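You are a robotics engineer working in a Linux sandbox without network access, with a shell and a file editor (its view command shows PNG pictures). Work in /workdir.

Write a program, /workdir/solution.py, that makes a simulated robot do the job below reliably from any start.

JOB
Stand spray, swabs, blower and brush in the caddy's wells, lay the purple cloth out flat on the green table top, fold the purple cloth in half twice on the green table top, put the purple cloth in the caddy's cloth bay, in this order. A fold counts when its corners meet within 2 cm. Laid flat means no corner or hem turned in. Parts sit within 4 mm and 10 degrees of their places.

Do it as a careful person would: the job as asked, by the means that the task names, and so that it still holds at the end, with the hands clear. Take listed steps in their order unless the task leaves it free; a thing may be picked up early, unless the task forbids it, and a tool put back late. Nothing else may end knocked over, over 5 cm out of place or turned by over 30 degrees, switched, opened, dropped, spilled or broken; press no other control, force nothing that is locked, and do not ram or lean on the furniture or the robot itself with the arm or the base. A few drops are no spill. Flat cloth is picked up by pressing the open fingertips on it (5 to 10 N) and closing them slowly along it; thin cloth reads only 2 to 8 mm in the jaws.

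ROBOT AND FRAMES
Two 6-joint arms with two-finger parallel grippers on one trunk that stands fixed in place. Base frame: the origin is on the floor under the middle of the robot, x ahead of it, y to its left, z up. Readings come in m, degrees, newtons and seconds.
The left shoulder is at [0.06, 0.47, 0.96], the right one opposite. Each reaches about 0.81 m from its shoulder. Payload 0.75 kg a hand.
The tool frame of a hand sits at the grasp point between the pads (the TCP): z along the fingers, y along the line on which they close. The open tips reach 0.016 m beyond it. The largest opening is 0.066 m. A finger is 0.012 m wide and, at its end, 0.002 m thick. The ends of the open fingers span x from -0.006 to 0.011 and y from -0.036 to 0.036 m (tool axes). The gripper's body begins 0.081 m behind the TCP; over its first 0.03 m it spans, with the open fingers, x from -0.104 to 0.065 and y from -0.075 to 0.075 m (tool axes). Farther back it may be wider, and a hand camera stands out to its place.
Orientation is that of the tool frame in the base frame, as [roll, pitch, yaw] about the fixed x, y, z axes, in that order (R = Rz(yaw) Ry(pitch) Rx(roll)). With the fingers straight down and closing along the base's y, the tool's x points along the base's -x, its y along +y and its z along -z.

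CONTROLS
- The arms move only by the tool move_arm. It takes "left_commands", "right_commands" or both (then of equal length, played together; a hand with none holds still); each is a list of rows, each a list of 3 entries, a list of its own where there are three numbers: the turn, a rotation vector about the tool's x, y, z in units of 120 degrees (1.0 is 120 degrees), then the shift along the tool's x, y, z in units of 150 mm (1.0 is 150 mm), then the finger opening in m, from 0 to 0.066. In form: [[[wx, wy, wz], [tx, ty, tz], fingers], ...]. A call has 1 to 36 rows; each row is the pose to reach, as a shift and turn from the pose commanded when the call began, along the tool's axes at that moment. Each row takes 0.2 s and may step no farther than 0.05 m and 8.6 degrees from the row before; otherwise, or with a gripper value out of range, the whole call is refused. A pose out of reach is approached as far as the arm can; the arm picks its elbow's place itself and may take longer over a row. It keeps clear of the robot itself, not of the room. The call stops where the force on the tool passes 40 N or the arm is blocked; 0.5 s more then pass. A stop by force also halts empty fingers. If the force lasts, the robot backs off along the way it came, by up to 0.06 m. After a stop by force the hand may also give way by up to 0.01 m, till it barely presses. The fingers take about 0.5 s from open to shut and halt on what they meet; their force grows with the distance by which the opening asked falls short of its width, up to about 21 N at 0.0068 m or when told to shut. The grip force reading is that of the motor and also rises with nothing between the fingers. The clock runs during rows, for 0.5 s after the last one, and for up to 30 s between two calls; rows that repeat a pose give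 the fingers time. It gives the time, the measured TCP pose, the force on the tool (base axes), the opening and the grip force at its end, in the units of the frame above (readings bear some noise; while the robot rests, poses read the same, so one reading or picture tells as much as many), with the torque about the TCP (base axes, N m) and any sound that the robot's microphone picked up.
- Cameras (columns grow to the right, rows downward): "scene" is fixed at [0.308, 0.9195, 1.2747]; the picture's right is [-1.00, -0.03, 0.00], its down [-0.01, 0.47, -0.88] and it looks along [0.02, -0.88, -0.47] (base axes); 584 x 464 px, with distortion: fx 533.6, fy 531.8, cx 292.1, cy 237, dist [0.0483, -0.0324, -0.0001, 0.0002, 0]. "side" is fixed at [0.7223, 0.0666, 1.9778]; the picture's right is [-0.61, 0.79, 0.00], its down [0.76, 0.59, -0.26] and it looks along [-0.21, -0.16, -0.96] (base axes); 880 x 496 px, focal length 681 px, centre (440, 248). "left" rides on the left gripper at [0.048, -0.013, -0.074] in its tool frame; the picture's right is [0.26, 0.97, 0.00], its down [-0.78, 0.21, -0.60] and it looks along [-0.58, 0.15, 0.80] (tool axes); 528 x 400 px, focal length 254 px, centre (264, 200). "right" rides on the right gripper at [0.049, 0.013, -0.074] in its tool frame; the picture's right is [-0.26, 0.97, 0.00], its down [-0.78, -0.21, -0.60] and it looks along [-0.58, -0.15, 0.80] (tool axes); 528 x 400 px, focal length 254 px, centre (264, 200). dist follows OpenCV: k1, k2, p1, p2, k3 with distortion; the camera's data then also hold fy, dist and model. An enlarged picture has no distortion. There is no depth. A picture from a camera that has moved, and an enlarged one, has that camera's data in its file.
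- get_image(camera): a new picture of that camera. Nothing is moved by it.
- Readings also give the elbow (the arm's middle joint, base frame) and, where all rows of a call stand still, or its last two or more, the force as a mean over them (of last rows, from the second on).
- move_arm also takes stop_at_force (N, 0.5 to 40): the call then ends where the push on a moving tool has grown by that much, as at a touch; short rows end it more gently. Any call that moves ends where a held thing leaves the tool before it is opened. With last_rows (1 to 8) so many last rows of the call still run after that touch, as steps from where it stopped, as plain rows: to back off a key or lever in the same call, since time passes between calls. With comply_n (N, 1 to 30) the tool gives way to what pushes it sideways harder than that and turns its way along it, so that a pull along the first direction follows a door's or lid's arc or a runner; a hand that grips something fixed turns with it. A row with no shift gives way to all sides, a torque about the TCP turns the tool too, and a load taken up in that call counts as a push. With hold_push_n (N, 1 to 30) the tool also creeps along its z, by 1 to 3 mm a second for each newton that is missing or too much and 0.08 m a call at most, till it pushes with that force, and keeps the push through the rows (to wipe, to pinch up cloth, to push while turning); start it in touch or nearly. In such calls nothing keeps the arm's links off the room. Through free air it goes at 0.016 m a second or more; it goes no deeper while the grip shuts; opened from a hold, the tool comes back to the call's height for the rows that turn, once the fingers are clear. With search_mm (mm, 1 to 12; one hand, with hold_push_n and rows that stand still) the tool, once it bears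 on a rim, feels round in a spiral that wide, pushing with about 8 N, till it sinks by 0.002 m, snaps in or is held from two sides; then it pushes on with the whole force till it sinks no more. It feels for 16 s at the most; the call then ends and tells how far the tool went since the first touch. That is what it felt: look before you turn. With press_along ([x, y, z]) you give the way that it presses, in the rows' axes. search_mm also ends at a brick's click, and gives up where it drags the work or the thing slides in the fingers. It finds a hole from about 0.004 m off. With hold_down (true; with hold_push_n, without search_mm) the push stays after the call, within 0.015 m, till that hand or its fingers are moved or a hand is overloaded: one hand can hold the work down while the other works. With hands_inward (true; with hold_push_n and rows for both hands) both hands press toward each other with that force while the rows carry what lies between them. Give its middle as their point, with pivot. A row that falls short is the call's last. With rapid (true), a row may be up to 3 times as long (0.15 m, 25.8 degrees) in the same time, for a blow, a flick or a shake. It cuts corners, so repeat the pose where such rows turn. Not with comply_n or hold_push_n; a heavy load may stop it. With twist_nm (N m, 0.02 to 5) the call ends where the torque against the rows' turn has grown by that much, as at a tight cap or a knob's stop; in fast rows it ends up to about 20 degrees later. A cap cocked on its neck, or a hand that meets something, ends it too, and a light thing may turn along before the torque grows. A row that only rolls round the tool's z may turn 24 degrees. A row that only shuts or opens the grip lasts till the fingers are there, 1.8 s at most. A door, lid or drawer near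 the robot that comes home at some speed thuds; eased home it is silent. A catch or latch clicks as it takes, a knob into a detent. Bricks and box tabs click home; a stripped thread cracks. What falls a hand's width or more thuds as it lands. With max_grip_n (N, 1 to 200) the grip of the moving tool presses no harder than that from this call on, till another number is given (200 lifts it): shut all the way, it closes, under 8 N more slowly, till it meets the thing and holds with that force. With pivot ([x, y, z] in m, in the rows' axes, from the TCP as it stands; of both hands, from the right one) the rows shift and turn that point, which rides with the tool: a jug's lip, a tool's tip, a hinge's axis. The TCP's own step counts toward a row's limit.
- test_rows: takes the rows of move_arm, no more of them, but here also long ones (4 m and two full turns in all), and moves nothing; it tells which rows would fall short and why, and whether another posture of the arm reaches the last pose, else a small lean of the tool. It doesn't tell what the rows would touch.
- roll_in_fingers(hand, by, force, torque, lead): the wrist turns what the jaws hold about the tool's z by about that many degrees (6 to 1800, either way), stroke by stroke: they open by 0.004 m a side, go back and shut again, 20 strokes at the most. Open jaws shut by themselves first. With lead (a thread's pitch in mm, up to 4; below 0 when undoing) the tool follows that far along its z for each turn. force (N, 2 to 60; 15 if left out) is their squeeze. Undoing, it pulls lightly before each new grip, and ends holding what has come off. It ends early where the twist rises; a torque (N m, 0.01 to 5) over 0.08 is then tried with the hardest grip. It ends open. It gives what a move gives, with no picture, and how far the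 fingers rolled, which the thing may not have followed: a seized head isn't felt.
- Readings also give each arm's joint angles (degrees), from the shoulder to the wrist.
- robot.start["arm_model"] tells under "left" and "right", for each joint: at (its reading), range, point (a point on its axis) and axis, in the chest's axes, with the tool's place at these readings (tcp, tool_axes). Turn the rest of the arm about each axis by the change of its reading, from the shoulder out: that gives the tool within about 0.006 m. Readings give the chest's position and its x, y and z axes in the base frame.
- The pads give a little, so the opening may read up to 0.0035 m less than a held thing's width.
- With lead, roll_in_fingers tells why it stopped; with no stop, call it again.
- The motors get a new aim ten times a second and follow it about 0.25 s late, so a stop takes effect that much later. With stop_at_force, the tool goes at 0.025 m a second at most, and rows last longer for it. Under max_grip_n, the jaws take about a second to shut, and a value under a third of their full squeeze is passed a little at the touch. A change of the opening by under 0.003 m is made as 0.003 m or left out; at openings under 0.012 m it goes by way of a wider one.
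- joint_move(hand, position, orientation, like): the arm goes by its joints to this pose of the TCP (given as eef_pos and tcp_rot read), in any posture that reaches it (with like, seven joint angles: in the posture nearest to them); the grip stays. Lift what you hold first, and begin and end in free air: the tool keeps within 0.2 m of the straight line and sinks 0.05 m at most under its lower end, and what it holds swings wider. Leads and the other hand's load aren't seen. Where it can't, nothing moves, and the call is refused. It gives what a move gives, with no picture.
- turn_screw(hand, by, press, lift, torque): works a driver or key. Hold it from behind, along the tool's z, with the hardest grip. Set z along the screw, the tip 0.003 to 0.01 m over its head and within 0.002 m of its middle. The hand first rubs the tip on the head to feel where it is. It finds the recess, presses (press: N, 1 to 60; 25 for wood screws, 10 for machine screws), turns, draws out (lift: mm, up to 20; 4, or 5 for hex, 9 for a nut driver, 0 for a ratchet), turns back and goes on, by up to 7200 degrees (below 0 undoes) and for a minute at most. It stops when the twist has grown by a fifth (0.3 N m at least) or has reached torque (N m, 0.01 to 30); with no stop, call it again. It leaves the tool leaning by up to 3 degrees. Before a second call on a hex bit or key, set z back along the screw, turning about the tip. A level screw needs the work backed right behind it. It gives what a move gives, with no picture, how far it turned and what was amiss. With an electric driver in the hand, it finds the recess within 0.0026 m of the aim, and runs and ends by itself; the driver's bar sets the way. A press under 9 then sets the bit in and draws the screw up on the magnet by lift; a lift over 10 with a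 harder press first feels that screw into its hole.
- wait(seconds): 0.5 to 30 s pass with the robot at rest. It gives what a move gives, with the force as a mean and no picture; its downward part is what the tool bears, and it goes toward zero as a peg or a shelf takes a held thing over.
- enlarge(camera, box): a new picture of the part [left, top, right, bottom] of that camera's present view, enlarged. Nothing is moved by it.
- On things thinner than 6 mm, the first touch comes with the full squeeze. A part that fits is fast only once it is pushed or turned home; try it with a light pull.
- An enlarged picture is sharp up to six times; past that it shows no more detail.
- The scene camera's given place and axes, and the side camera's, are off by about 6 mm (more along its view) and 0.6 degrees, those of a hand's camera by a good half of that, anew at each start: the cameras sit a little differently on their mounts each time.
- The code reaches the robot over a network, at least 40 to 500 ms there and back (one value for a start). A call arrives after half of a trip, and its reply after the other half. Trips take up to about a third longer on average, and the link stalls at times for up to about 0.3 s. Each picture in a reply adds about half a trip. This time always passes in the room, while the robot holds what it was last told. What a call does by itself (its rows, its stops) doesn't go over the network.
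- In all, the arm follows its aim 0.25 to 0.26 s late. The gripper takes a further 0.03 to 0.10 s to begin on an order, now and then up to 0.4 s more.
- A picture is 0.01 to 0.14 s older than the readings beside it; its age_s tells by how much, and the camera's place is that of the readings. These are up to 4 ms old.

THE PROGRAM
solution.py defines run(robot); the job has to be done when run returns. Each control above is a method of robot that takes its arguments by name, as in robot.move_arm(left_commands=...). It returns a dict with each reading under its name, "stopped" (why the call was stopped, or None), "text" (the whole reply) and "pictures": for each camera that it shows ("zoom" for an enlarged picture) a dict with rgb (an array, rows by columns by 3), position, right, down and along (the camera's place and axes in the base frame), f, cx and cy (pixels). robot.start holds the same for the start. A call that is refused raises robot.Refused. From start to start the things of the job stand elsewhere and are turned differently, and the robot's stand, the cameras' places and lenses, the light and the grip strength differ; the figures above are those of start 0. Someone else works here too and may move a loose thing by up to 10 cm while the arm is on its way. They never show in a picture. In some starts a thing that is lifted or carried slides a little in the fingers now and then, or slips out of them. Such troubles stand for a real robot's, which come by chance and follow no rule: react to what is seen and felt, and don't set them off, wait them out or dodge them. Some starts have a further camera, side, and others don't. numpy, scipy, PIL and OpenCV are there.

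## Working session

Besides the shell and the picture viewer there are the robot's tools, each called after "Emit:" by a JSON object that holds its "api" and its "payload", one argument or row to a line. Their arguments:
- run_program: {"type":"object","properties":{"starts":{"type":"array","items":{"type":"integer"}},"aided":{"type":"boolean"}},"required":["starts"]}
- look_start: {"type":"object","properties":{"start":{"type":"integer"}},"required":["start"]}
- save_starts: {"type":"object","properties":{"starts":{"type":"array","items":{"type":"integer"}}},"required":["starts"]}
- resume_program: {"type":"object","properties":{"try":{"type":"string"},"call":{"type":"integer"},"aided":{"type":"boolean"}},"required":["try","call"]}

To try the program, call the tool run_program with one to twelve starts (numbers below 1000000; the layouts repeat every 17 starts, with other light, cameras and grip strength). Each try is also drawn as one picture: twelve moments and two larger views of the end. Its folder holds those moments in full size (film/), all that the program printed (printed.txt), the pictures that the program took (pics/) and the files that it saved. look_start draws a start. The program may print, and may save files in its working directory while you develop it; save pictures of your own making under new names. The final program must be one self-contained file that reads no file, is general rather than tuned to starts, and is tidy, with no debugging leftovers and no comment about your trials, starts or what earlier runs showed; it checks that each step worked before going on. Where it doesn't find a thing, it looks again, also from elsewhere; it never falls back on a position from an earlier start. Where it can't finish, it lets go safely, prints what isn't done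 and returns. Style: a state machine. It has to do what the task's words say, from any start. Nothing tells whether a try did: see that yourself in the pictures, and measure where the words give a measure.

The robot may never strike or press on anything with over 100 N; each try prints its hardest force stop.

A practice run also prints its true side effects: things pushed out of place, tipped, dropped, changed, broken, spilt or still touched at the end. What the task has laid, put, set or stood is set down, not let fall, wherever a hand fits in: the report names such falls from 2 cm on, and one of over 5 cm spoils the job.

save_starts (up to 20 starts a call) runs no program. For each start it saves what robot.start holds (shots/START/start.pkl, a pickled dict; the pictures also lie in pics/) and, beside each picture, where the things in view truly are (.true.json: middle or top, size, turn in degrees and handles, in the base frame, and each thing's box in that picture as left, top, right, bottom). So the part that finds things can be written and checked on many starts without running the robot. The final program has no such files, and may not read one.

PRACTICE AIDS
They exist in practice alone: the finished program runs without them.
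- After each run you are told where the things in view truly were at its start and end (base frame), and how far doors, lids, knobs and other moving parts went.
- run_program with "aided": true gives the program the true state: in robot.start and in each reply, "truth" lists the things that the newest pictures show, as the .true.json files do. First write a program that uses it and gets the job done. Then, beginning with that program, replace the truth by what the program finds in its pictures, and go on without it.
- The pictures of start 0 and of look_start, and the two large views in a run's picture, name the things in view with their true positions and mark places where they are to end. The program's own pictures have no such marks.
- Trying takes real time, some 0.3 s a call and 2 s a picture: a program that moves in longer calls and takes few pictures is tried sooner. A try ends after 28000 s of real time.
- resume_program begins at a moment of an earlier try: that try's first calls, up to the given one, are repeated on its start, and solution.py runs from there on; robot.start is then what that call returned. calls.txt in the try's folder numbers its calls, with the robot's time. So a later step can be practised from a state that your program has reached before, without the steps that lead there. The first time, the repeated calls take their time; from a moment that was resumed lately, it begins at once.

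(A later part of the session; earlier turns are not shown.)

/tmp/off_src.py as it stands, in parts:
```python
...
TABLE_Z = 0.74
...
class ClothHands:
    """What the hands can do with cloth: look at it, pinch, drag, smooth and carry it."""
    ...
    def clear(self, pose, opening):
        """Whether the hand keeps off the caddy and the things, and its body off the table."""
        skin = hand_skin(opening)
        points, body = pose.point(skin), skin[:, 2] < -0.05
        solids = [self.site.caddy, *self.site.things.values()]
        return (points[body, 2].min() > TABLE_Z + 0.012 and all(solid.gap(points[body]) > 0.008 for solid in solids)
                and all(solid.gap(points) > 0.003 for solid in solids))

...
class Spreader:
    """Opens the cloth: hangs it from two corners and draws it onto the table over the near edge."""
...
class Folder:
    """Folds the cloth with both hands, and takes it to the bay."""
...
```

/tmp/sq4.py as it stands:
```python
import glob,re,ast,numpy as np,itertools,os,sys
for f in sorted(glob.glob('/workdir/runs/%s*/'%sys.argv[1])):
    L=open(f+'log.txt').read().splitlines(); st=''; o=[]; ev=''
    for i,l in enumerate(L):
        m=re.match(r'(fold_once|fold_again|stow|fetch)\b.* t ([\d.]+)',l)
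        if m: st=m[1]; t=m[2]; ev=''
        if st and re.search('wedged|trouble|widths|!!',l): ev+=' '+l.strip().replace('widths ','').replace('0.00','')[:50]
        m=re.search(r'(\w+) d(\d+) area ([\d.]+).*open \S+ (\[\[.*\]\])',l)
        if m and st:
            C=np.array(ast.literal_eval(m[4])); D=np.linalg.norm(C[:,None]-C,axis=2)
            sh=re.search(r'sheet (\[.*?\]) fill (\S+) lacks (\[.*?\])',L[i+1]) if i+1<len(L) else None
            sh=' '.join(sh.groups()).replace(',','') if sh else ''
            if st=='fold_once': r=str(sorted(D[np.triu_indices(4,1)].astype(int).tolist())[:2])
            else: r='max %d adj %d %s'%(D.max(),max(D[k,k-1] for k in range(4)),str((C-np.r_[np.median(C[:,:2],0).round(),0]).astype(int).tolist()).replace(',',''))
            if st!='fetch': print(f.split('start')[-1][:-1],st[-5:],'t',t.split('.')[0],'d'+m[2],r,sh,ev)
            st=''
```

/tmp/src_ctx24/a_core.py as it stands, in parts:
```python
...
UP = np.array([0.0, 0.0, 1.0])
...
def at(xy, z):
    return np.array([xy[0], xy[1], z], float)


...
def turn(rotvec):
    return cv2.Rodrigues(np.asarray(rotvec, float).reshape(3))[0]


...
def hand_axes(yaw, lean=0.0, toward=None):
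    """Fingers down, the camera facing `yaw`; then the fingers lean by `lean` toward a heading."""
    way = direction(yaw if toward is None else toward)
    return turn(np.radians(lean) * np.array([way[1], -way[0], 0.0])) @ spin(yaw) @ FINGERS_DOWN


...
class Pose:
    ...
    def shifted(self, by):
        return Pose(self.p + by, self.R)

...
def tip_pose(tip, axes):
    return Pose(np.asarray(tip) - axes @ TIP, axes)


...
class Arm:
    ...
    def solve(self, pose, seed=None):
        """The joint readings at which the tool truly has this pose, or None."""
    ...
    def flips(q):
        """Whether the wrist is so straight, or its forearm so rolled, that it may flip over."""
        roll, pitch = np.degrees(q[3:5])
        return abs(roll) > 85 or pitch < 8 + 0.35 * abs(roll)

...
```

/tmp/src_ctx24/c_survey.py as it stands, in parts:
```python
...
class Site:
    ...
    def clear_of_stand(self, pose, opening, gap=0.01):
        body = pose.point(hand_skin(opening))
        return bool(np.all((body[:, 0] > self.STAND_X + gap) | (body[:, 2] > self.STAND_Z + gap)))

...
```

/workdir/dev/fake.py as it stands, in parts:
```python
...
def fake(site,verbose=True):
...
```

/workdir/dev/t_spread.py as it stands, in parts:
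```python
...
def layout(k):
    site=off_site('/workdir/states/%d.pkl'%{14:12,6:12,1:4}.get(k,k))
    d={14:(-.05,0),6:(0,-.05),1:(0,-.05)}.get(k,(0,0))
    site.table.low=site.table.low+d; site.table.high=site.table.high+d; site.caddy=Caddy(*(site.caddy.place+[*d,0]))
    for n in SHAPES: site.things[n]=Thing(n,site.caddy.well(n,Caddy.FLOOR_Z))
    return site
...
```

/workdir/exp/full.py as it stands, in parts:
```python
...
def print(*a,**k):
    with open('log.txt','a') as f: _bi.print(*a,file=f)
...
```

```bash
cd /workdir; for f in runs/077*/log.txt runs/095*/log.txt; do echo $f; grep -A14 "^stow" $f | grep -E "ridge|widths|^stow" | cut -c1-260 | head -4; done; python /tmp/sq4.py 077 | cut -c1-250;  python /tmp/sq4.py 095 | cut -c1-250
```

```text
runs/077_start17/log.txt
runs/077_start18/log.txt
stow  call 376 t 692.7 real 26.6
   ridge (array([ 1.2, -0. ,  5.8]), 'yaw -94 lean 20 slope 0.077', array([-4. ,  4.5,  7.6])) (array([1.3, 1.9, 8.2]), 'yaw 89 lean 37 slope -0.080', array([-1.8, -0.2, 11.1]))
  snap 24 ridge [[0.485, -0.202, 0.747], [0.494, -0.203, 0.755], [0.494, -0.211, 0.745], [0.495, -0.205, 0.741]] 0.24 0.764 {}
runs/077_start19/log.txt
stow  call 418 t 729.5 real 27.8
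   ridge (array([ 3.3, -0.5,  4.8]), 'yaw -100 lean 20 slope 0.075', array([-2.4,  3.8,  9.3])) (array([ 0.4, -1.6,  5.8]), 'yaw 83 lean 43 slope -0.083', array([-2.9, -5.9, 13.8]))
  snap 25 ridge [[0.565, -0.135, 0.743], [0.404, -0.025, 0.763], [0.549, -0.154, 0.757], [0.549, -0.153, 0.741]] 0.27 0.777 {}
runs/077_start20/log.txt
stow  call 314 t 598.0 real 22.2
   ridge (array([ 0.3, -1.7,  5.8]), 'yaw -87 lean 20 slope 0.081', array([-3.2,  3.8,  9.9])) (array([0.7, 1.5, 6.3]), 'yaw 95 lean 37 slope -0.078', array([-1.8, -3. , 12.9]))
  snap 20 ridge [[0.511, -0.155, 0.753], [0.5, -0.156, 0.743], [0.511, -0.155, 0.746], [0.485, -0.155, 0.753]] 0.23 0.765 {}
runs/077_start21/log.txt
stow  call 390 t 700.4 real 31.1
   ridge (array([0.5, 2.2, 3.5]), 'yaw 88 lean 5 slope -0.082', array([ 2.7, -3.5, 12.4])) (array([1. , 2.3, 6.5]), 'yaw 89 lean 37 slope -0.083', array([-1.3, -1.5, 13.9]))
  snap 26 ridge [[0.498, -0.151, 0.741], [0.481, -0.139, 0.755], [0.5, -0.15, 0.754], [0.494, -0.154, 0.742]] 0.23 0.766 {}
runs/077_start22/log.txt
stow  call 438 t 843.5 real 36.6
   ridge (array([1.3, 1.6, 5.5]), 'yaw -93 lean 20 slope 0.078', array([-1.7,  3.8,  9.5])) (array([-1.5, -1.1,  5.6]), 'yaw 90 lean 37 slope -0.080', array([-1.2, -2. , 13.9]))
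  snap 30 ridge [[0.513, -0.15, 0.744], [0.481, -0.14, 0.741], [0.511, -0.129, 0.741], [0.491, -0.156, 0.746]] 0.24 0.764 {}
  snap 31 ridge [[0.512, -0.15, 0.744], [0.482, -0.14, 0.743], [0.512, -0.13, 0.741], [0.486, -0.157, 0.746]] 0.24 0.771 {}
runs/077_start23/log.txt
runs/077_start25/log.txt
runs/077_start27/log.txt
runs/077_start29/log.txt
runs/077_start30/log.txt
runs/077_start31/log.txt
stow  call 528 t 1058.9 real 48.8
runs/095_start51/log.txt
runs/095_start52/log.txt
runs/095_start53/log.txt
runs/095_start54/log.txt
runs/095_start55/log.txt
stow  call 380 t 790.2 real 40.8
   ridge (array([ 1.1, -0.8,  5.5]), 'yaw -87 lean 20 slope 0.041', array([-6.6,  7.8,  6.3])) (array([ 1.2, -0.3,  7.2]), 'yaw 95 lean 43 slope -0.048', array([-5.2, -1.1, 11.6]))
  snap 19 ridge [[0.559, -0.153, 0.753], [0.548, -0.147, 0.741], [0.561, -0.134, 0.741], [0.546, -0.154, 0.753]] 0.22 0.77 {}
   widths [0.0024, 0.0036]
runs/095_start57/log.txt
stow  call 399 t 703.8 real 41.9
   ridge (array([ 2.1, -2.8,  5.2]), 'yaw -98 lean 30 slope 0.047', array([-3.7,  5.7,  6.4])) (array([ 0.9, -1.4,  4. ]), 'yaw -96 lean 11 slope 0.020', array([-2.9, -3.5,  2.9]))
  snap 22 ridge [[0.451, -0.193, 0.745], [0.332, -0.143, 0.756], [0.45, -0.211, 0.754], [0.446, -0.209, 0.744]] 0.23 0.769 {}
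  snap 23 ridge [[0.453, -0.188, 0.745], [0.331, -0.141, 0.755], [0.449, -0.209, 0.756], [0.448, -0.204, 0.746]] 0.22 0.77 {}
runs/095_start58/log.txt
stow  call 427 t 774.8 real 46.3
   ridge (array([ 0.9,  1.6, -1.3]), 'yaw 87 lean 5 slope -0.037', array([-6.4, 10.5,  5.4])) (array([-1.5, -0.8,  3.3]), 'yaw -92 lean 20 slope 0.039', array([-2.7, -2.3,  6.7]))
  snap 23 ridge [[0.56, -0.113, 0.741], [0.541, -0.126, 0.752], [0.562, -0.127, 0.756], [0.556, -0.133, 0.741]] 0.23 0.773 {}
  snap 24 ridge [[0.561, -0.112, 0.741], [0.54, -0.123, 0.752], [0.562, -0.124, 0.755], [0.557, -0.131, 0.741]] 0.23 0.774 {}
runs/095_start59/log.txt
stow  call 554 t 1030.6 real 62.5
   ridge (array([1. , 0.5, 5.8]), 'yaw -96 lean 20 slope 0.036', array([-8.7,  9.9,  6.3])) (array([0.7, 1. , 4.2]), 'yaw -95 lean 20 slope 0.031', array([-3.6, -3.7,  7.5]))
  snap 33 ridge [[0.545, -0.22, 0.752], [0.555, -0.216, 0.741], [0.55, -0.195, 0.741], [0.446, -0.095, 0.752]] 0.26 0.768 {}
runs/095_start61/log.txt
runs/095_start62/log.txt
stow  call 560 t 1032.8 real 55.6
   ridge (array([ 2.2, -2.9,  6.7]), 'yaw -95 lean 30 slope 0.038', array([-4.5,  4.5,  7.5])) (array([-0.6,  0.2,  4.4]), 'yaw -93 lean 20 slope 0.050', array([-3.2, -3.1,  6.9]))
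  snap 32 ridge [[0.554, -0.153, 0.748], [0.54, -0.145, 0.741], [0.548, -0.122, 0.741], [0.528, -0.158, 0.752]] 0.24 0.776 {}
  snap 33 ridge [[0.554, -0.148, 0.748], [0.542, -0.14, 0.741], [0.549, -0.117, 0.741], [0.529, -0.154, 0.752]] 0.24 0.775 {}
runs/095_start63/log.txt
stow  call 472 t 1036.5 real 56.8
   ridge (array([-0.7,  0.2,  4.7]), 'yaw 80 lean 30 slope -0.034', array([-3.7,  4. ,  7.4])) (array([-2.8, -0.1,  4.1]), 'yaw 82 lean 11 slope -0.019', array([-2.9, -4.6,  4.3]))
  snap 32 ridge [[0.432, -0.167, 0.741], [0.423, -0.189, 0.741], [0.438, -0.175, 0.752], [0.314, -0.082, 0.756]] 0.25 0.776 {}
   widths [0.0024, 0.0017]
runs/095_start65/log.txt
stow  call 409 t 729.1 real 42.2
   ridge (array([ 3.7, -2.5,  5.8]), 'yaw -89 lean 30 slope 0.045', array([-2.6,  1.9,  7.6])) (array([1.3, 1.4, 5.1]), 'yaw -87 lean 20 slope 0.017', array([-3.8, -2.4,  6.8]))
  snap 23 ridge [[0.557, -0.14, 0.742], [0.555, -0.132, 0.741], [0.532, -0.156, 0.756], [0.548, -0.144, 0.746]] 0.22 0.765 {}
   widths [0.0036, 0.0027]
18 stow t 692 d028 max 25 adj 16 [[-2 0 8] [8 -1 15] [1 -4 5] [-15 1 4]] [140 158 136 156] 1.01 [3 3 6 3]  !! move_arm stopped in row 3 (left hand): the held !! move_arm stopped in row 2 (right hand): the hel [24, 28]
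19 stow t 729 d029 max 68 adj 68 [[-44 7 5] [-15 8 25] [21 -6 18] [16 -25 6]] [178 128 162 170] 0.99 [16 3 2 12]  !! move_arm stopped in row 4 (right hand): the for [24, 16]
20 stow t 598 d024 max 22 adj 22 [[18 2 16] [-1 -2 5] [1 6 5] [-3 -3 18]] [162 130 154 144] 1.00 [9 0 1 2]  !! move_arm stopped in row 5 (right hand): the hel [24, 3]
21 stow t 700 d030 max 109 adj 109 [[6 -29 5] [29 -62 12] [-6 41 5] [-29 28 5]]   !! move_arm stopped in row 4 (left hand): the held [24, 86]
22 stow t 843 d034 max 69 adj 69 [[12 -13 5] [-11 12 5] [-27 23 6] [23 -24 18]] [157 156 138 159] 1.01 [3 8 0 3]  [26, 91]
51 _once t 511 d015 [39, 49] [170 323 170 310] 1.00 [2 -2 1 6]  [17, 17]
51 again t 603 d022 max 54 adj 54 [[-17 20 4] [-3 -20 13] [2 -26 1] [5 28 1]] [178 158 184 164] 1.00 [1 2 0 9]  !! wedged 1 ['right'] !! wedged 2 ['right'] [26, 17]
52 _once t 372 d009 [9, 20] [154 316 151 320] 1.01 [4 -2 -2 -1]  [19, 19]
52 again t 458 d014 max 185 adj 185 [[14 -19 2] [-11 -8 1] [10 7 1] [-122 105 22]] [147 151 192 182] 0.99 [-4 6 4 19]  !! move_arm stopped in row 3 (right hand): the hel !! move_arm stopped in row 1 (left hand): the held [27, 22]
53 _once t 635 d020 [6, 13] [159 319 153 313] 0.99 [7 0 -1 1]  [16, 16]
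53 again t 718 d024 max 299 adj 292 [[147 24 3] [-141 -12 1] [-150 -14 2] [141 13 13]] [156 314 156 300] 1.01 [4 0 5 0]  !! wedged 1 ['left'] !! wedged 2 ['left'] trouble: a hand got no proper hold of the cloth
53 again t 847 d027 max 285 adj 282 [[144 26 3] [-136 -14 1] [-138 -14 23] [137 15 12]] [155 319 157 287] 1.01 [6 0 8 1]  !! wedged 2 ['left', 'right'] trouble: a hand got no proper hold of the cloth
53 again t 1003 d032 max 292 adj 289 [[148 32 2] [-137 -19 2] [-140 -19 18] [138 19 12]] [157 318 156 292] 1.01 [8 0 8 1]  !! wedged 1 ['left'] !! wedged 2 ['left'] trouble: a hand got no proper hold of the cloth
54 _once t 728 d025 [11, 21] [157 320 154 311] 1.00 [5 0 -1 4]  [17, 17]
54 again t 802 d030 max 38 adj 38 [[4 9 18] [-4 -10 2] [3 -14 2] [-3 19 21]] [185 166 161 151] 0.97 [10 23 3 3]  !! move_arm stopped in row 1 (right hand): the hel [22, 25]
55 _once t 565 d013 [9, 22] [155 315 152 318] 1.01 [6 -2 -2 0]  [17, 17]
55 again t 666 d018 max 32 adj 32 [[7 -6 12] [-7 5 1] [6 19 1] [-8 -7 15]] [170 164 156 161] 1.00 [2 13 1 4]  [34, 26]
55 stow t 790 d025 max 21 adj 21 [[5 0 17] [-4 0 5] [4 10 5] [-9 0 19]] [156 154 160 162] 1.01 [4 -1 2 5]  [24, 36]
57 _once t 504 d015 [10, 24] [158 318 153 310] 1.01 [5 0 -1 1]  [16, 16]
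57 again t 587 d020 max 138 adj 138 [[5 8 5] [-104 78 20] [3 -10 13] [-2 -9 3]] [158 159 163 158] 1.01 [5 3 9 0]  [32, 16]
57 stow t 703 d029 max 57 adj 57 [[10 22 13] [-39 -7 6] [-3 -6 21] [3 5 11]] [171 149 152 171] 0.99 [15 7 2 3]  !! wedged 1 ['right'] [36, 2]
58 _once t 587 d017 [10, 20] [158 318 155 312] 1.01 [5 2 -2 1]  [18, 18]
58 again t 663 d022 max 23 adj 23 [[2 16 1] [-15 4 12] [3 -4 13] [-3 -4 1]] [161 150 158 165] 1.01 [2 0 6 8]  [22, 22]
58 stow t 774 d030 max 34 adj 34 [[6 12 9] [-25 -2 17] [0 1 22] [0 -8 5]] [159 160 159 169] 1.00 [8 1 4 12]  !! wedged 1 ['right'] [22, 34]
59 _once t 791 d025 [19, 72] [151 317 164 309] 1.01 [5 1 0 1]  [16, 16]
59 again t 872 d032 max 165 adj 161 [[-1 -13 12] [7 -10 1] [0 10 1] [-109 107 14]] [157 172 161 170] 1.00 [2 1 7 5]  !! wedged 1 ['left'] !! wedged 2 ['left'] [23, 16]
62 _once t 861 d026 [12, 23] [163 317 152 313] 1.01 [4 0 -1 1]  [18, 18]
62 again t 930 d031 max 31 adj 31 [[12 -6 8] [-4 2 1] [4 24 1] [-9 -3 12]] [175 166 158 169] 0.98 [1 19 2 8]  !! move_arm stopped in row 1 (left hand): the held [3, 25]
62 stow t 1032 d040 max 70 adj 70 [[2 -13 12] [-1 13 5] [7 32 5] [-27 -29 14]] [204 165 150 163] 0.95 [16 24 7 2]  !! wedged 1 ['right'] !! wedged 2 ['right'] [25, 35]
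63 _once t 800 d025 [14, 16] [154 317 154 314] 1.00 [10 -2 -2 4]  [17, 17]
63 again t 893 d030 max 155 adj 155 [[4 6 1] [-4 -17 1] [14 -5 9] [-112 86 10]] [153 171 174 164] 0.99 [1 0 12 9]  [27, 2]
63 stow t 1036 d038 max 68 adj 68 [[3 54 5] [4 -6 5] [-3 0 19] [-39 0 10]] [168 152 171 169] 0.99 [1 8 3 14]  [24, 17]
65 _once t 550 d017 [12, 24] [150 321 150 315] 1.01 [3 0 5 3]  [18, 18]
65 again t 631 d022 max 21 adj 21 [[5 2 2] [3 10 1] [-7 -3 15] [-4 -2 5]] [161 158 156 160] 1.01 [6 0 2 4]  !! move_arm stopped in row 1 (right hand): the hel [27, 21]
65 stow t 729 d029 max 48 adj 48 [[8 5 10] [9 20 11] [-22 -17 17] [-8 -5 9]] [179 152 149 168] 0.99 [19 0 6 1]  !! move_arm stopped in row 1 (right hand): the hel [36, 27]
```

```bash
cd /workdir; sed -n 313,325p src/a_core.py; sed -n 55,81p src/c_survey.py; cat > /tmp/t_g3.py <<'E'
import sys; sys.path.insert(0,'/workdir/dev'); a=sys.argv[1:]; sys.argv[1:]=[]
from t_fold import *
site=layout(3); fake(site,False); H=ClothHands(site); S=Spreader(H); F=Folder(S)
arm=site.arms['right']
for place in ([.355,-.162],[.373,-.162],[.39,-.162],[.373,-.19],[.373,-.21]):
 for t in (.107,.08):
  for lean in (20,30,37,43):
    R=turn(t*np.cross([1,0,0],UP))@hand_axes(90,lean)
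    pose=tip_pose(at(place,TABLE_Z+.005),R)
    o=[]
    for p in pose.shifted(-.013*UP),pose.shifted(.04*UP):
        q=arm.solve(p); o.append((site.clear_of_stand(p,.05),None if q is None else np.degrees(q).round().tolist(),None if q is None else arm.flips(q)))
    print(place,t,lean,H.clear(pose,.05),*o)
print(np.degrees(arm.limits))
E
python /tmp/t_g3.py
```

```text
    @staticmethod
    def flips(q):
        """Whether the wrist is so straight, or its forearm so rolled, that it may flip over."""
        roll, pitch = np.degrees(q[3:5])
        return abs(roll) > 85 or pitch < 8 + 0.35 * abs(roll)

    def between(self, a, b, share):
        """The pose part of the way from a to b; the wrist never turns through its stops."""
        (lean_a, yaw_a), (lean_b, yaw_b) = lean_and_yaw(a.R), lean_and_yaw(b.R)
        yaw_a = self.bearing(a.p) + wrap(yaw_a - self.bearing(a.p))
        yaw_b = self.bearing(b.p) + wrap(yaw_b - self.bearing(b.p))
        R = turn(lean_a + share * (lean_b - lean_a)) @ spin(yaw_a + share * (yaw_b - yaw_a)) @ FINGERS_DOWN
        return self.drawn_in(tip_pose(a.tip + share * (b.tip - a.tip), R))
            scale = view.f / self.plain[hand].f
            shift = view.centre - scale * self.plain[hand].centre
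            view.hidden = cv2.warpAffine(fingers, np.c_[scale * np.eye(2), shift],
                                         view.rgb.shape[1::-1], flags=cv2.INTER_NEAREST) > 0
        return view

    def clear_of_walls(self, pose, gap=0.015):
        body = pose.point(HAND_BODY)
        if self.table is None:
            return body[:, 0].max() < self.caddy.pose.p[0] + 0.22
        return body[:, 0].max() < self.table.high[0] - gap and body[:, 1].min() > self.table.low[1] + gap

    def clear_of_stand(self, pose, opening, gap=0.01):
        body = pose.point(hand_skin(opening))
        return bool(np.all((body[:, 0] > self.STAND_X + gap) | (body[:, 2] > self.STAND_Z + gap)))

    def reaches(self, hand, pose, margin):
        """Whether the arm gets to the pose, with the back of its elbow off the side wall."""
        q = self.arms[hand].posture(pose, margin)
        if q is None or self.table is None:
            return q is not None
        joints = self.arms[hand].chain(q)[1]
        return joints[2, 1] - 0.11 * unit((joints[4] - joints[2])[:2])[1] > self.table.low[1] + 0.02

    def allows(self, hand, *poses, opening=OPEN, margin=3.0):
        return all(self.clear_of_walls(pose) and self.clear_of_stand(pose, opening) and self.reaches(hand, pose, margin)
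                   for pose in poses)
[0.355, -0.162] 0.107 20 True (True, [41.0, 30.0, 118.0, 36.0, 18.0, -87.0], np.True_) (True, [41.0, 22.0, 118.0, 24.0, 25.0, -74.0], np.False_)
[0.355, -0.162] 0.107 30 True (True, [37.0, 31.0, 122.0, 78.0, 20.0, -131.0], np.True_) (True, [37.0, 22.0, 123.0, 58.0, 23.0, -110.0], np.True_)
[0.355, -0.162] 0.107 37 True (True, [34.0, 33.0, 124.0, 94.0, 27.0, -151.0], np.True_) (True, [34.0, 23.0, 125.0, 78.0, 27.0, -132.0], np.True_)
[0.355, -0.162] 0.107 43 True (True, [31.0, 35.0, 125.0, 102.0, 34.0, -161.0], np.True_) (True, [31.0, 25.0, 127.0, 89.0, 33.0, -146.0], np.True_)
[0.355, -0.162] 0.08 20 True (True, [41.0, 31.0, 117.0, 35.0, 20.0, -86.0], np.True_) (True, [41.0, 23.0, 117.0, 25.0, 27.0, -75.0], np.False_)
[0.355, -0.162] 0.08 30 True (True, [36.0, 31.0, 121.0, 73.0, 22.0, -127.0], np.True_) (True, [36.0, 22.0, 122.0, 55.0, 25.0, -107.0], np.True_)
[0.355, -0.162] 0.08 37 True (True, [33.0, 33.0, 123.0, 90.0, 28.0, -147.0], np.True_) (True, [33.0, 24.0, 124.0, 75.0, 29.0, -129.0], np.True_)
[0.355, -0.162] 0.08 43 True (True, [31.0, 35.0, 124.0, 99.0, 35.0, -157.0], np.True_) (True, [31.0, 25.0, 126.0, 86.0, 34.0, -143.0], np.True_)
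[0.373, -0.162] 0.107 20 True (True, [40.0, 32.0, 114.0, 34.0, 20.0, -86.0], np.False_) (True, [40.0, 24.0, 114.0, 24.0, 27.0, -75.0], np.False_)
[0.373, -0.162] 0.107 30 True (True, [35.0, 33.0, 119.0, 71.0, 22.0, -127.0], np.True_) (True, [35.0, 24.0, 119.0, 54.0, 25.0, -108.0], np.True_)
[0.373, -0.162] 0.107 37 True (True, [32.0, 34.0, 121.0, 88.0, 28.0, -146.0], np.True_) (True, [32.0, 25.0, 122.0, 73.0, 29.0, -129.0], np.True_)
[0.373, -0.162] 0.107 43 True (True, [29.0, 36.0, 122.0, 97.0, 34.0, -157.0], np.True_) (True, [29.0, 26.0, 123.0, 85.0, 34.0, -143.0], np.True_)
[0.373, -0.162] 0.08 20 True (True, [39.0, 32.0, 113.0, 33.0, 22.0, -85.0], np.False_) (True, [39.0, 24.0, 113.0, 24.0, 29.0, -75.0], np.False_)
[0.373, -0.162] 0.08 30 True (True, [35.0, 33.0, 118.0, 68.0, 23.0, -123.0], np.True_) (True, [35.0, 24.0, 118.0, 52.0, 27.0, -106.0], np.False_)
[0.373, -0.162] 0.08 37 True (True, [32.0, 34.0, 120.0, 85.0, 29.0, -142.0], np.True_) (True, [32.0, 25.0, 121.0, 71.0, 30.0, -126.0], np.True_)
[0.373, -0.162] 0.08 43 True (True, [29.0, 36.0, 121.0, 94.0, 35.0, -153.0], np.True_) (True, [29.0, 27.0, 122.0, 82.0, 35.0, -139.0], np.True_)
[0.39, -0.162] 0.107 20 True (True, [38.0, 33.0, 111.0, 31.0, 22.0, -85.0], np.False_) (True, [38.0, 26.0, 111.0, 23.0, 29.0, -76.0], np.False_)
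[0.39, -0.162] 0.107 30 True (True, [34.0, 34.0, 115.0, 66.0, 23.0, -122.0], np.True_) (True, [34.0, 25.0, 116.0, 51.0, 27.0, -106.0], np.False_)
[0.39, -0.162] 0.107 37 True (True, [31.0, 35.0, 117.0, 83.0, 28.0, -142.0], np.True_) (True, [31.0, 26.0, 118.0, 70.0, 30.0, -126.0], np.True_)
[0.39, -0.162] 0.107 43 True (True, [28.0, 37.0, 118.0, 92.0, 35.0, -153.0], np.True_) (True, [28.0, 28.0, 120.0, 81.0, 35.0, -139.0], np.True_)
[0.39, -0.162] 0.08 20 True (True, [38.0, 34.0, 110.0, 31.0, 24.0, -84.0], np.False_) (True, [38.0, 26.0, 110.0, 24.0, 31.0, -76.0], np.False_)
[0.39, -0.162] 0.08 30 True (True, [33.0, 34.0, 114.0, 63.0, 25.0, -119.0], np.True_) (True, [33.0, 26.0, 115.0, 50.0, 29.0, -104.0], np.False_)
[0.39, -0.162] 0.08 37 True (True, [30.0, 36.0, 116.0, 80.0, 30.0, -138.0], np.True_) (True, [30.0, 27.0, 117.0, 67.0, 31.0, -123.0], np.True_)
[0.39, -0.162] 0.08 43 True (True, [28.0, 37.0, 117.0, 89.0, 35.0, -149.0], np.True_) (True, [28.0, 28.0, 119.0, 79.0, 36.0, -136.0], np.False_)
[0.373, -0.19] 0.107 20 True (True, [36.0, 30.0, 118.0, 39.0, 19.0, -94.0], np.True_) (True, [36.0, 22.0, 118.0, 27.0, 26.0, -81.0], np.False_)
[0.373, -0.19] 0.107 30 True (True, [31.0, 31.0, 122.0, 74.0, 23.0, -133.0], np.True_) (True, [31.0, 22.0, 123.0, 57.0, 26.0, -114.0], np.True_)
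[0.373, -0.19] 0.107 37 True (True, [28.0, 33.0, 124.0, 88.0, 30.0, -150.0], np.True_) (True, [28.0, 23.0, 125.0, 74.0, 30.0, -133.0], np.True_)
[0.373, -0.19] 0.107 43 True (True, [25.0, 35.0, 124.0, 95.0, 36.0, -160.0], np.True_) (True, [25.0, 25.0, 126.0, 84.0, 36.0, -145.0], np.True_)
[0.373, -0.19] 0.08 20 True (True, [36.0, 31.0, 117.0, 37.0, 21.0, -93.0], np.False_) (True, [36.0, 22.0, 117.0, 27.0, 28.0, -81.0], np.False_)
[0.373, -0.19] 0.08 30 True (True, [31.0, 31.0, 121.0, 70.0, 24.0, -129.0], np.True_) (True, [31.0, 22.0, 122.0, 55.0, 28.0, -111.0], np.False_)
[0.373, -0.19] 0.08 37 True (True, [28.0, 33.0, 123.0, 85.0, 30.0, -146.0], np.True_) (True, [28.0, 24.0, 124.0, 71.0, 32.0, -130.0], np.True_)
[0.373, -0.19] 0.08 43 True (True, [25.0, 35.0, 124.0, 92.0, 37.0, -156.0], np.True_) (True, [25.0, 25.0, 125.0, 81.0, 37.0, -142.0], np.False_)
[0.373, -0.21] 0.107 20 True (True, [34.0, 29.0, 121.0, 42.0, 19.0, -100.0], np.True_) (True, [34.0, 20.0, 121.0, 29.0, 26.0, -86.0], np.False_)
[0.373, -0.21] 0.107 30 True (True, [28.0, 30.0, 124.0, 75.0, 24.0, -137.0], np.True_) (True, [28.0, 21.0, 125.0, 58.0, 27.0, -118.0], np.True_)
[0.373, -0.21] 0.107 37 True (True, [25.0, 32.0, 126.0, 87.0, 31.0, -153.0], np.True_) (True, [25.0, 22.0, 127.0, 73.0, 32.0, -136.0], np.True_)
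[0.373, -0.21] 0.107 43 True (True, [22.0, 35.0, 126.0, 93.0, 37.0, -161.0], np.True_) (True, [22.0, 24.0, 128.0, 82.0, 37.0, -147.0], np.False_)
[0.373, -0.21] 0.08 20 True (True, [33.0, 29.0, 120.0, 40.0, 21.0, -98.0], np.True_) (True, [33.0, 21.0, 120.0, 29.0, 28.0, -86.0], np.False_)
[0.373, -0.21] 0.08 30 True (True, [28.0, 31.0, 123.0, 71.0, 25.0, -133.0], np.True_) (True, [28.0, 21.0, 124.0, 55.0, 29.0, -115.0], np.False_)
[0.373, -0.21] 0.08 37 True (True, [24.0, 32.0, 125.0, 84.0, 32.0, -149.0], np.True_) (True, [24.0, 23.0, 126.0, 71.0, 33.0, -133.0], np.False_)
[0.373, -0.21] 0.08 43 True (True, [22.0, 35.0, 125.0, 90.0, 38.0, -158.0], np.True_) (True, [22.0, 25.0, 127.0, 80.0, 38.0, -144.0], np.False_)
[[-175.  175.]
 [-104.   70.]
 [   2.  178.]
 [-175.  175.]
 [-105.  126.]
 [-175.  175.]]
```

```bash
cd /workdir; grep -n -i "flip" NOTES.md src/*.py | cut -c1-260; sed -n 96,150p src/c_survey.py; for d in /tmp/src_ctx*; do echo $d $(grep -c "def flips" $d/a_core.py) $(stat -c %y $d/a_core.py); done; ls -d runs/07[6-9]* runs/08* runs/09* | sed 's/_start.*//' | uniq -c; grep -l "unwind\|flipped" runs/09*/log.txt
```

```text
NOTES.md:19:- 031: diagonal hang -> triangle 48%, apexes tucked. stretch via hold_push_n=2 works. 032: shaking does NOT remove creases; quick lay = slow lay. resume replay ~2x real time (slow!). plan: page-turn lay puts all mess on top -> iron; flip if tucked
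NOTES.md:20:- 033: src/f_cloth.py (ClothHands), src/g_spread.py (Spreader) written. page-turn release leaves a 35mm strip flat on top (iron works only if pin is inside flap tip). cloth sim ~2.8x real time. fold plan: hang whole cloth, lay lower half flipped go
src/a_core.py:308:        if q is None or self.flips(q):
src/a_core.py:314:    def flips(q):
src/a_core.py:315:        """Whether the wrist is so straight, or its forearm so rolled, that it may flip over."""
src/c_survey.py:99:        """Raises a hand whose wrist has flipped over, and turns the wrist back."""
            raise Trouble(f"the {hand} hand did not get where it was sent")

    def unwind(self, hand):
        """Raises a hand whose wrist has flipped over, and turns the wrist back."""
        arm = self.arms[hand]
        if abs(arm.q[3]) > np.radians(100) or arm.q[4] < 0:
            DEV.show("   !! unwind", hand, np.degrees(arm.q).round())  # DEV
            rises = np.arange(0.03, self.SAFE_Z + 0.08 - arm.pose.tip[2], 0.03)
            if len(rises):
                self.rig.send({hand: [(arm.drawn_in(arm.aim.shifted(by * UP)), arm.opening) for by in rises]})
            bearing = arm.bearing(arm.pose.p)
            self.rig.unwind(hand, tip_pose(at(arm.shoulder[:2] + 0.42 * direction(bearing), TABLE_Z + 0.32), hand_axes(bearing)))

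    def travel(self, hand, pose, opening=None, height=SAFE_Z, step=0.045):
        """Goes to the pose, by way of a safe height."""
        self.unwind(hand)
        arm, here = self.arms[hand], self.rig.aimed(hand)
        way = []
        if norm(here.tip[:2] - pose.tip[:2]) > 0.03:
            for end in (here, pose):
                if end.tip[2] < height - 0.01:
                    way.append(arm.drawn_in(end.shifted(UP * (height - end.tip[2]))))
        self.move(hand, *way, pose, opening=opening, step=step)

    def park(self, hand):
        tip = [0.33, 0.44 * np.sign(self.arms[hand].shoulder[1]), TABLE_Z + 0.3]
        if norm(self.arms[hand].pose.tip - tip) > 0.03:
            self.travel(hand, tip_pose(tip, hand_axes(0)), opening=OPEN)

    def use(self, hand):
        """Gets the other hand out of this one's way."""
        self.park("left" if hand == "right" else "right")

    def viewpoint(self, hand, target, yaw, lean, distance):
        """A pose from which the hand's camera shows the target beyond the fingertips."""
        axes = hand_axes(yaw, lean)
        line = unit([-0.3, 0.0, 1.0])
        return Pose(target - axes @ (self.arms[hand].mount.p + distance * line), axes)

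    def survey(self):
        """Finds caddy and table, and learns from the caddy how far off the arms' readings are."""
        self.caddy = self.find_caddy()
        sightings, corners = [], {}
        for hand in HANDS:
            self.use(hand)
            views = []
            for pose in self.caddy_viewpoints(hand):
                self.travel(hand, pose)
                views.append(self.look(hand))
            fingers = finger_pixels(views)
            self.fingers[hand] = ndimage.binary_dilation(fingers, iterations=3)
            corners[hand] = (views[0], finger_corners(self.arms[hand], views[0], fingers))
            green = np.median(np.concatenate([view.rgb[is_green(view.rgb)] for view in views]), axis=0)
            self.balance[hand] = np.float32(TABLE_TINT / green)
            for view in views:
/tmp/src_ctx10 0 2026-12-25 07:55:28.185591722 +0000
/tmp/src_ctx13 0 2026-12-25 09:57:49.688292760 +0000
/tmp/src_ctx14 0 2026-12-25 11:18:16.378632436 +0000
/tmp/src_ctx15 0 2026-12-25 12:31:50.722103868 +0000
/tmp/src_ctx16 0 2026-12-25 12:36:19.811771616 +0000
/tmp/src_ctx17 0 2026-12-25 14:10:44.469289052 +0000
/tmp/src_ctx19 1 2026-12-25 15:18:27.773244991 +0000
/tmp/src_ctx21 1 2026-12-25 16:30:51.946361294 +0000
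/tmp/src_ctx22 1 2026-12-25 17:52:55.130120896 +0000
/tmp/src_ctx23 1 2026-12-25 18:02:01.799357704 +0000
/tmp/src_ctx24 1 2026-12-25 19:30:09.095230250 +0000
      1 runs/076
     12 runs/077
      1 runs/078
      1 runs/079
      1 runs/080
      1 runs/081
      1 runs/082
      1 runs/083
     12 runs/084
      1 runs/085
      1 runs/086
      1 runs/087
      1 runs/088
      1 runs/089
      1 runs/090
      1 runs/091
      1 runs/092
     12 runs/093
     12 runs/094
     12 runs/095
runs/093_start25/log.txt
```

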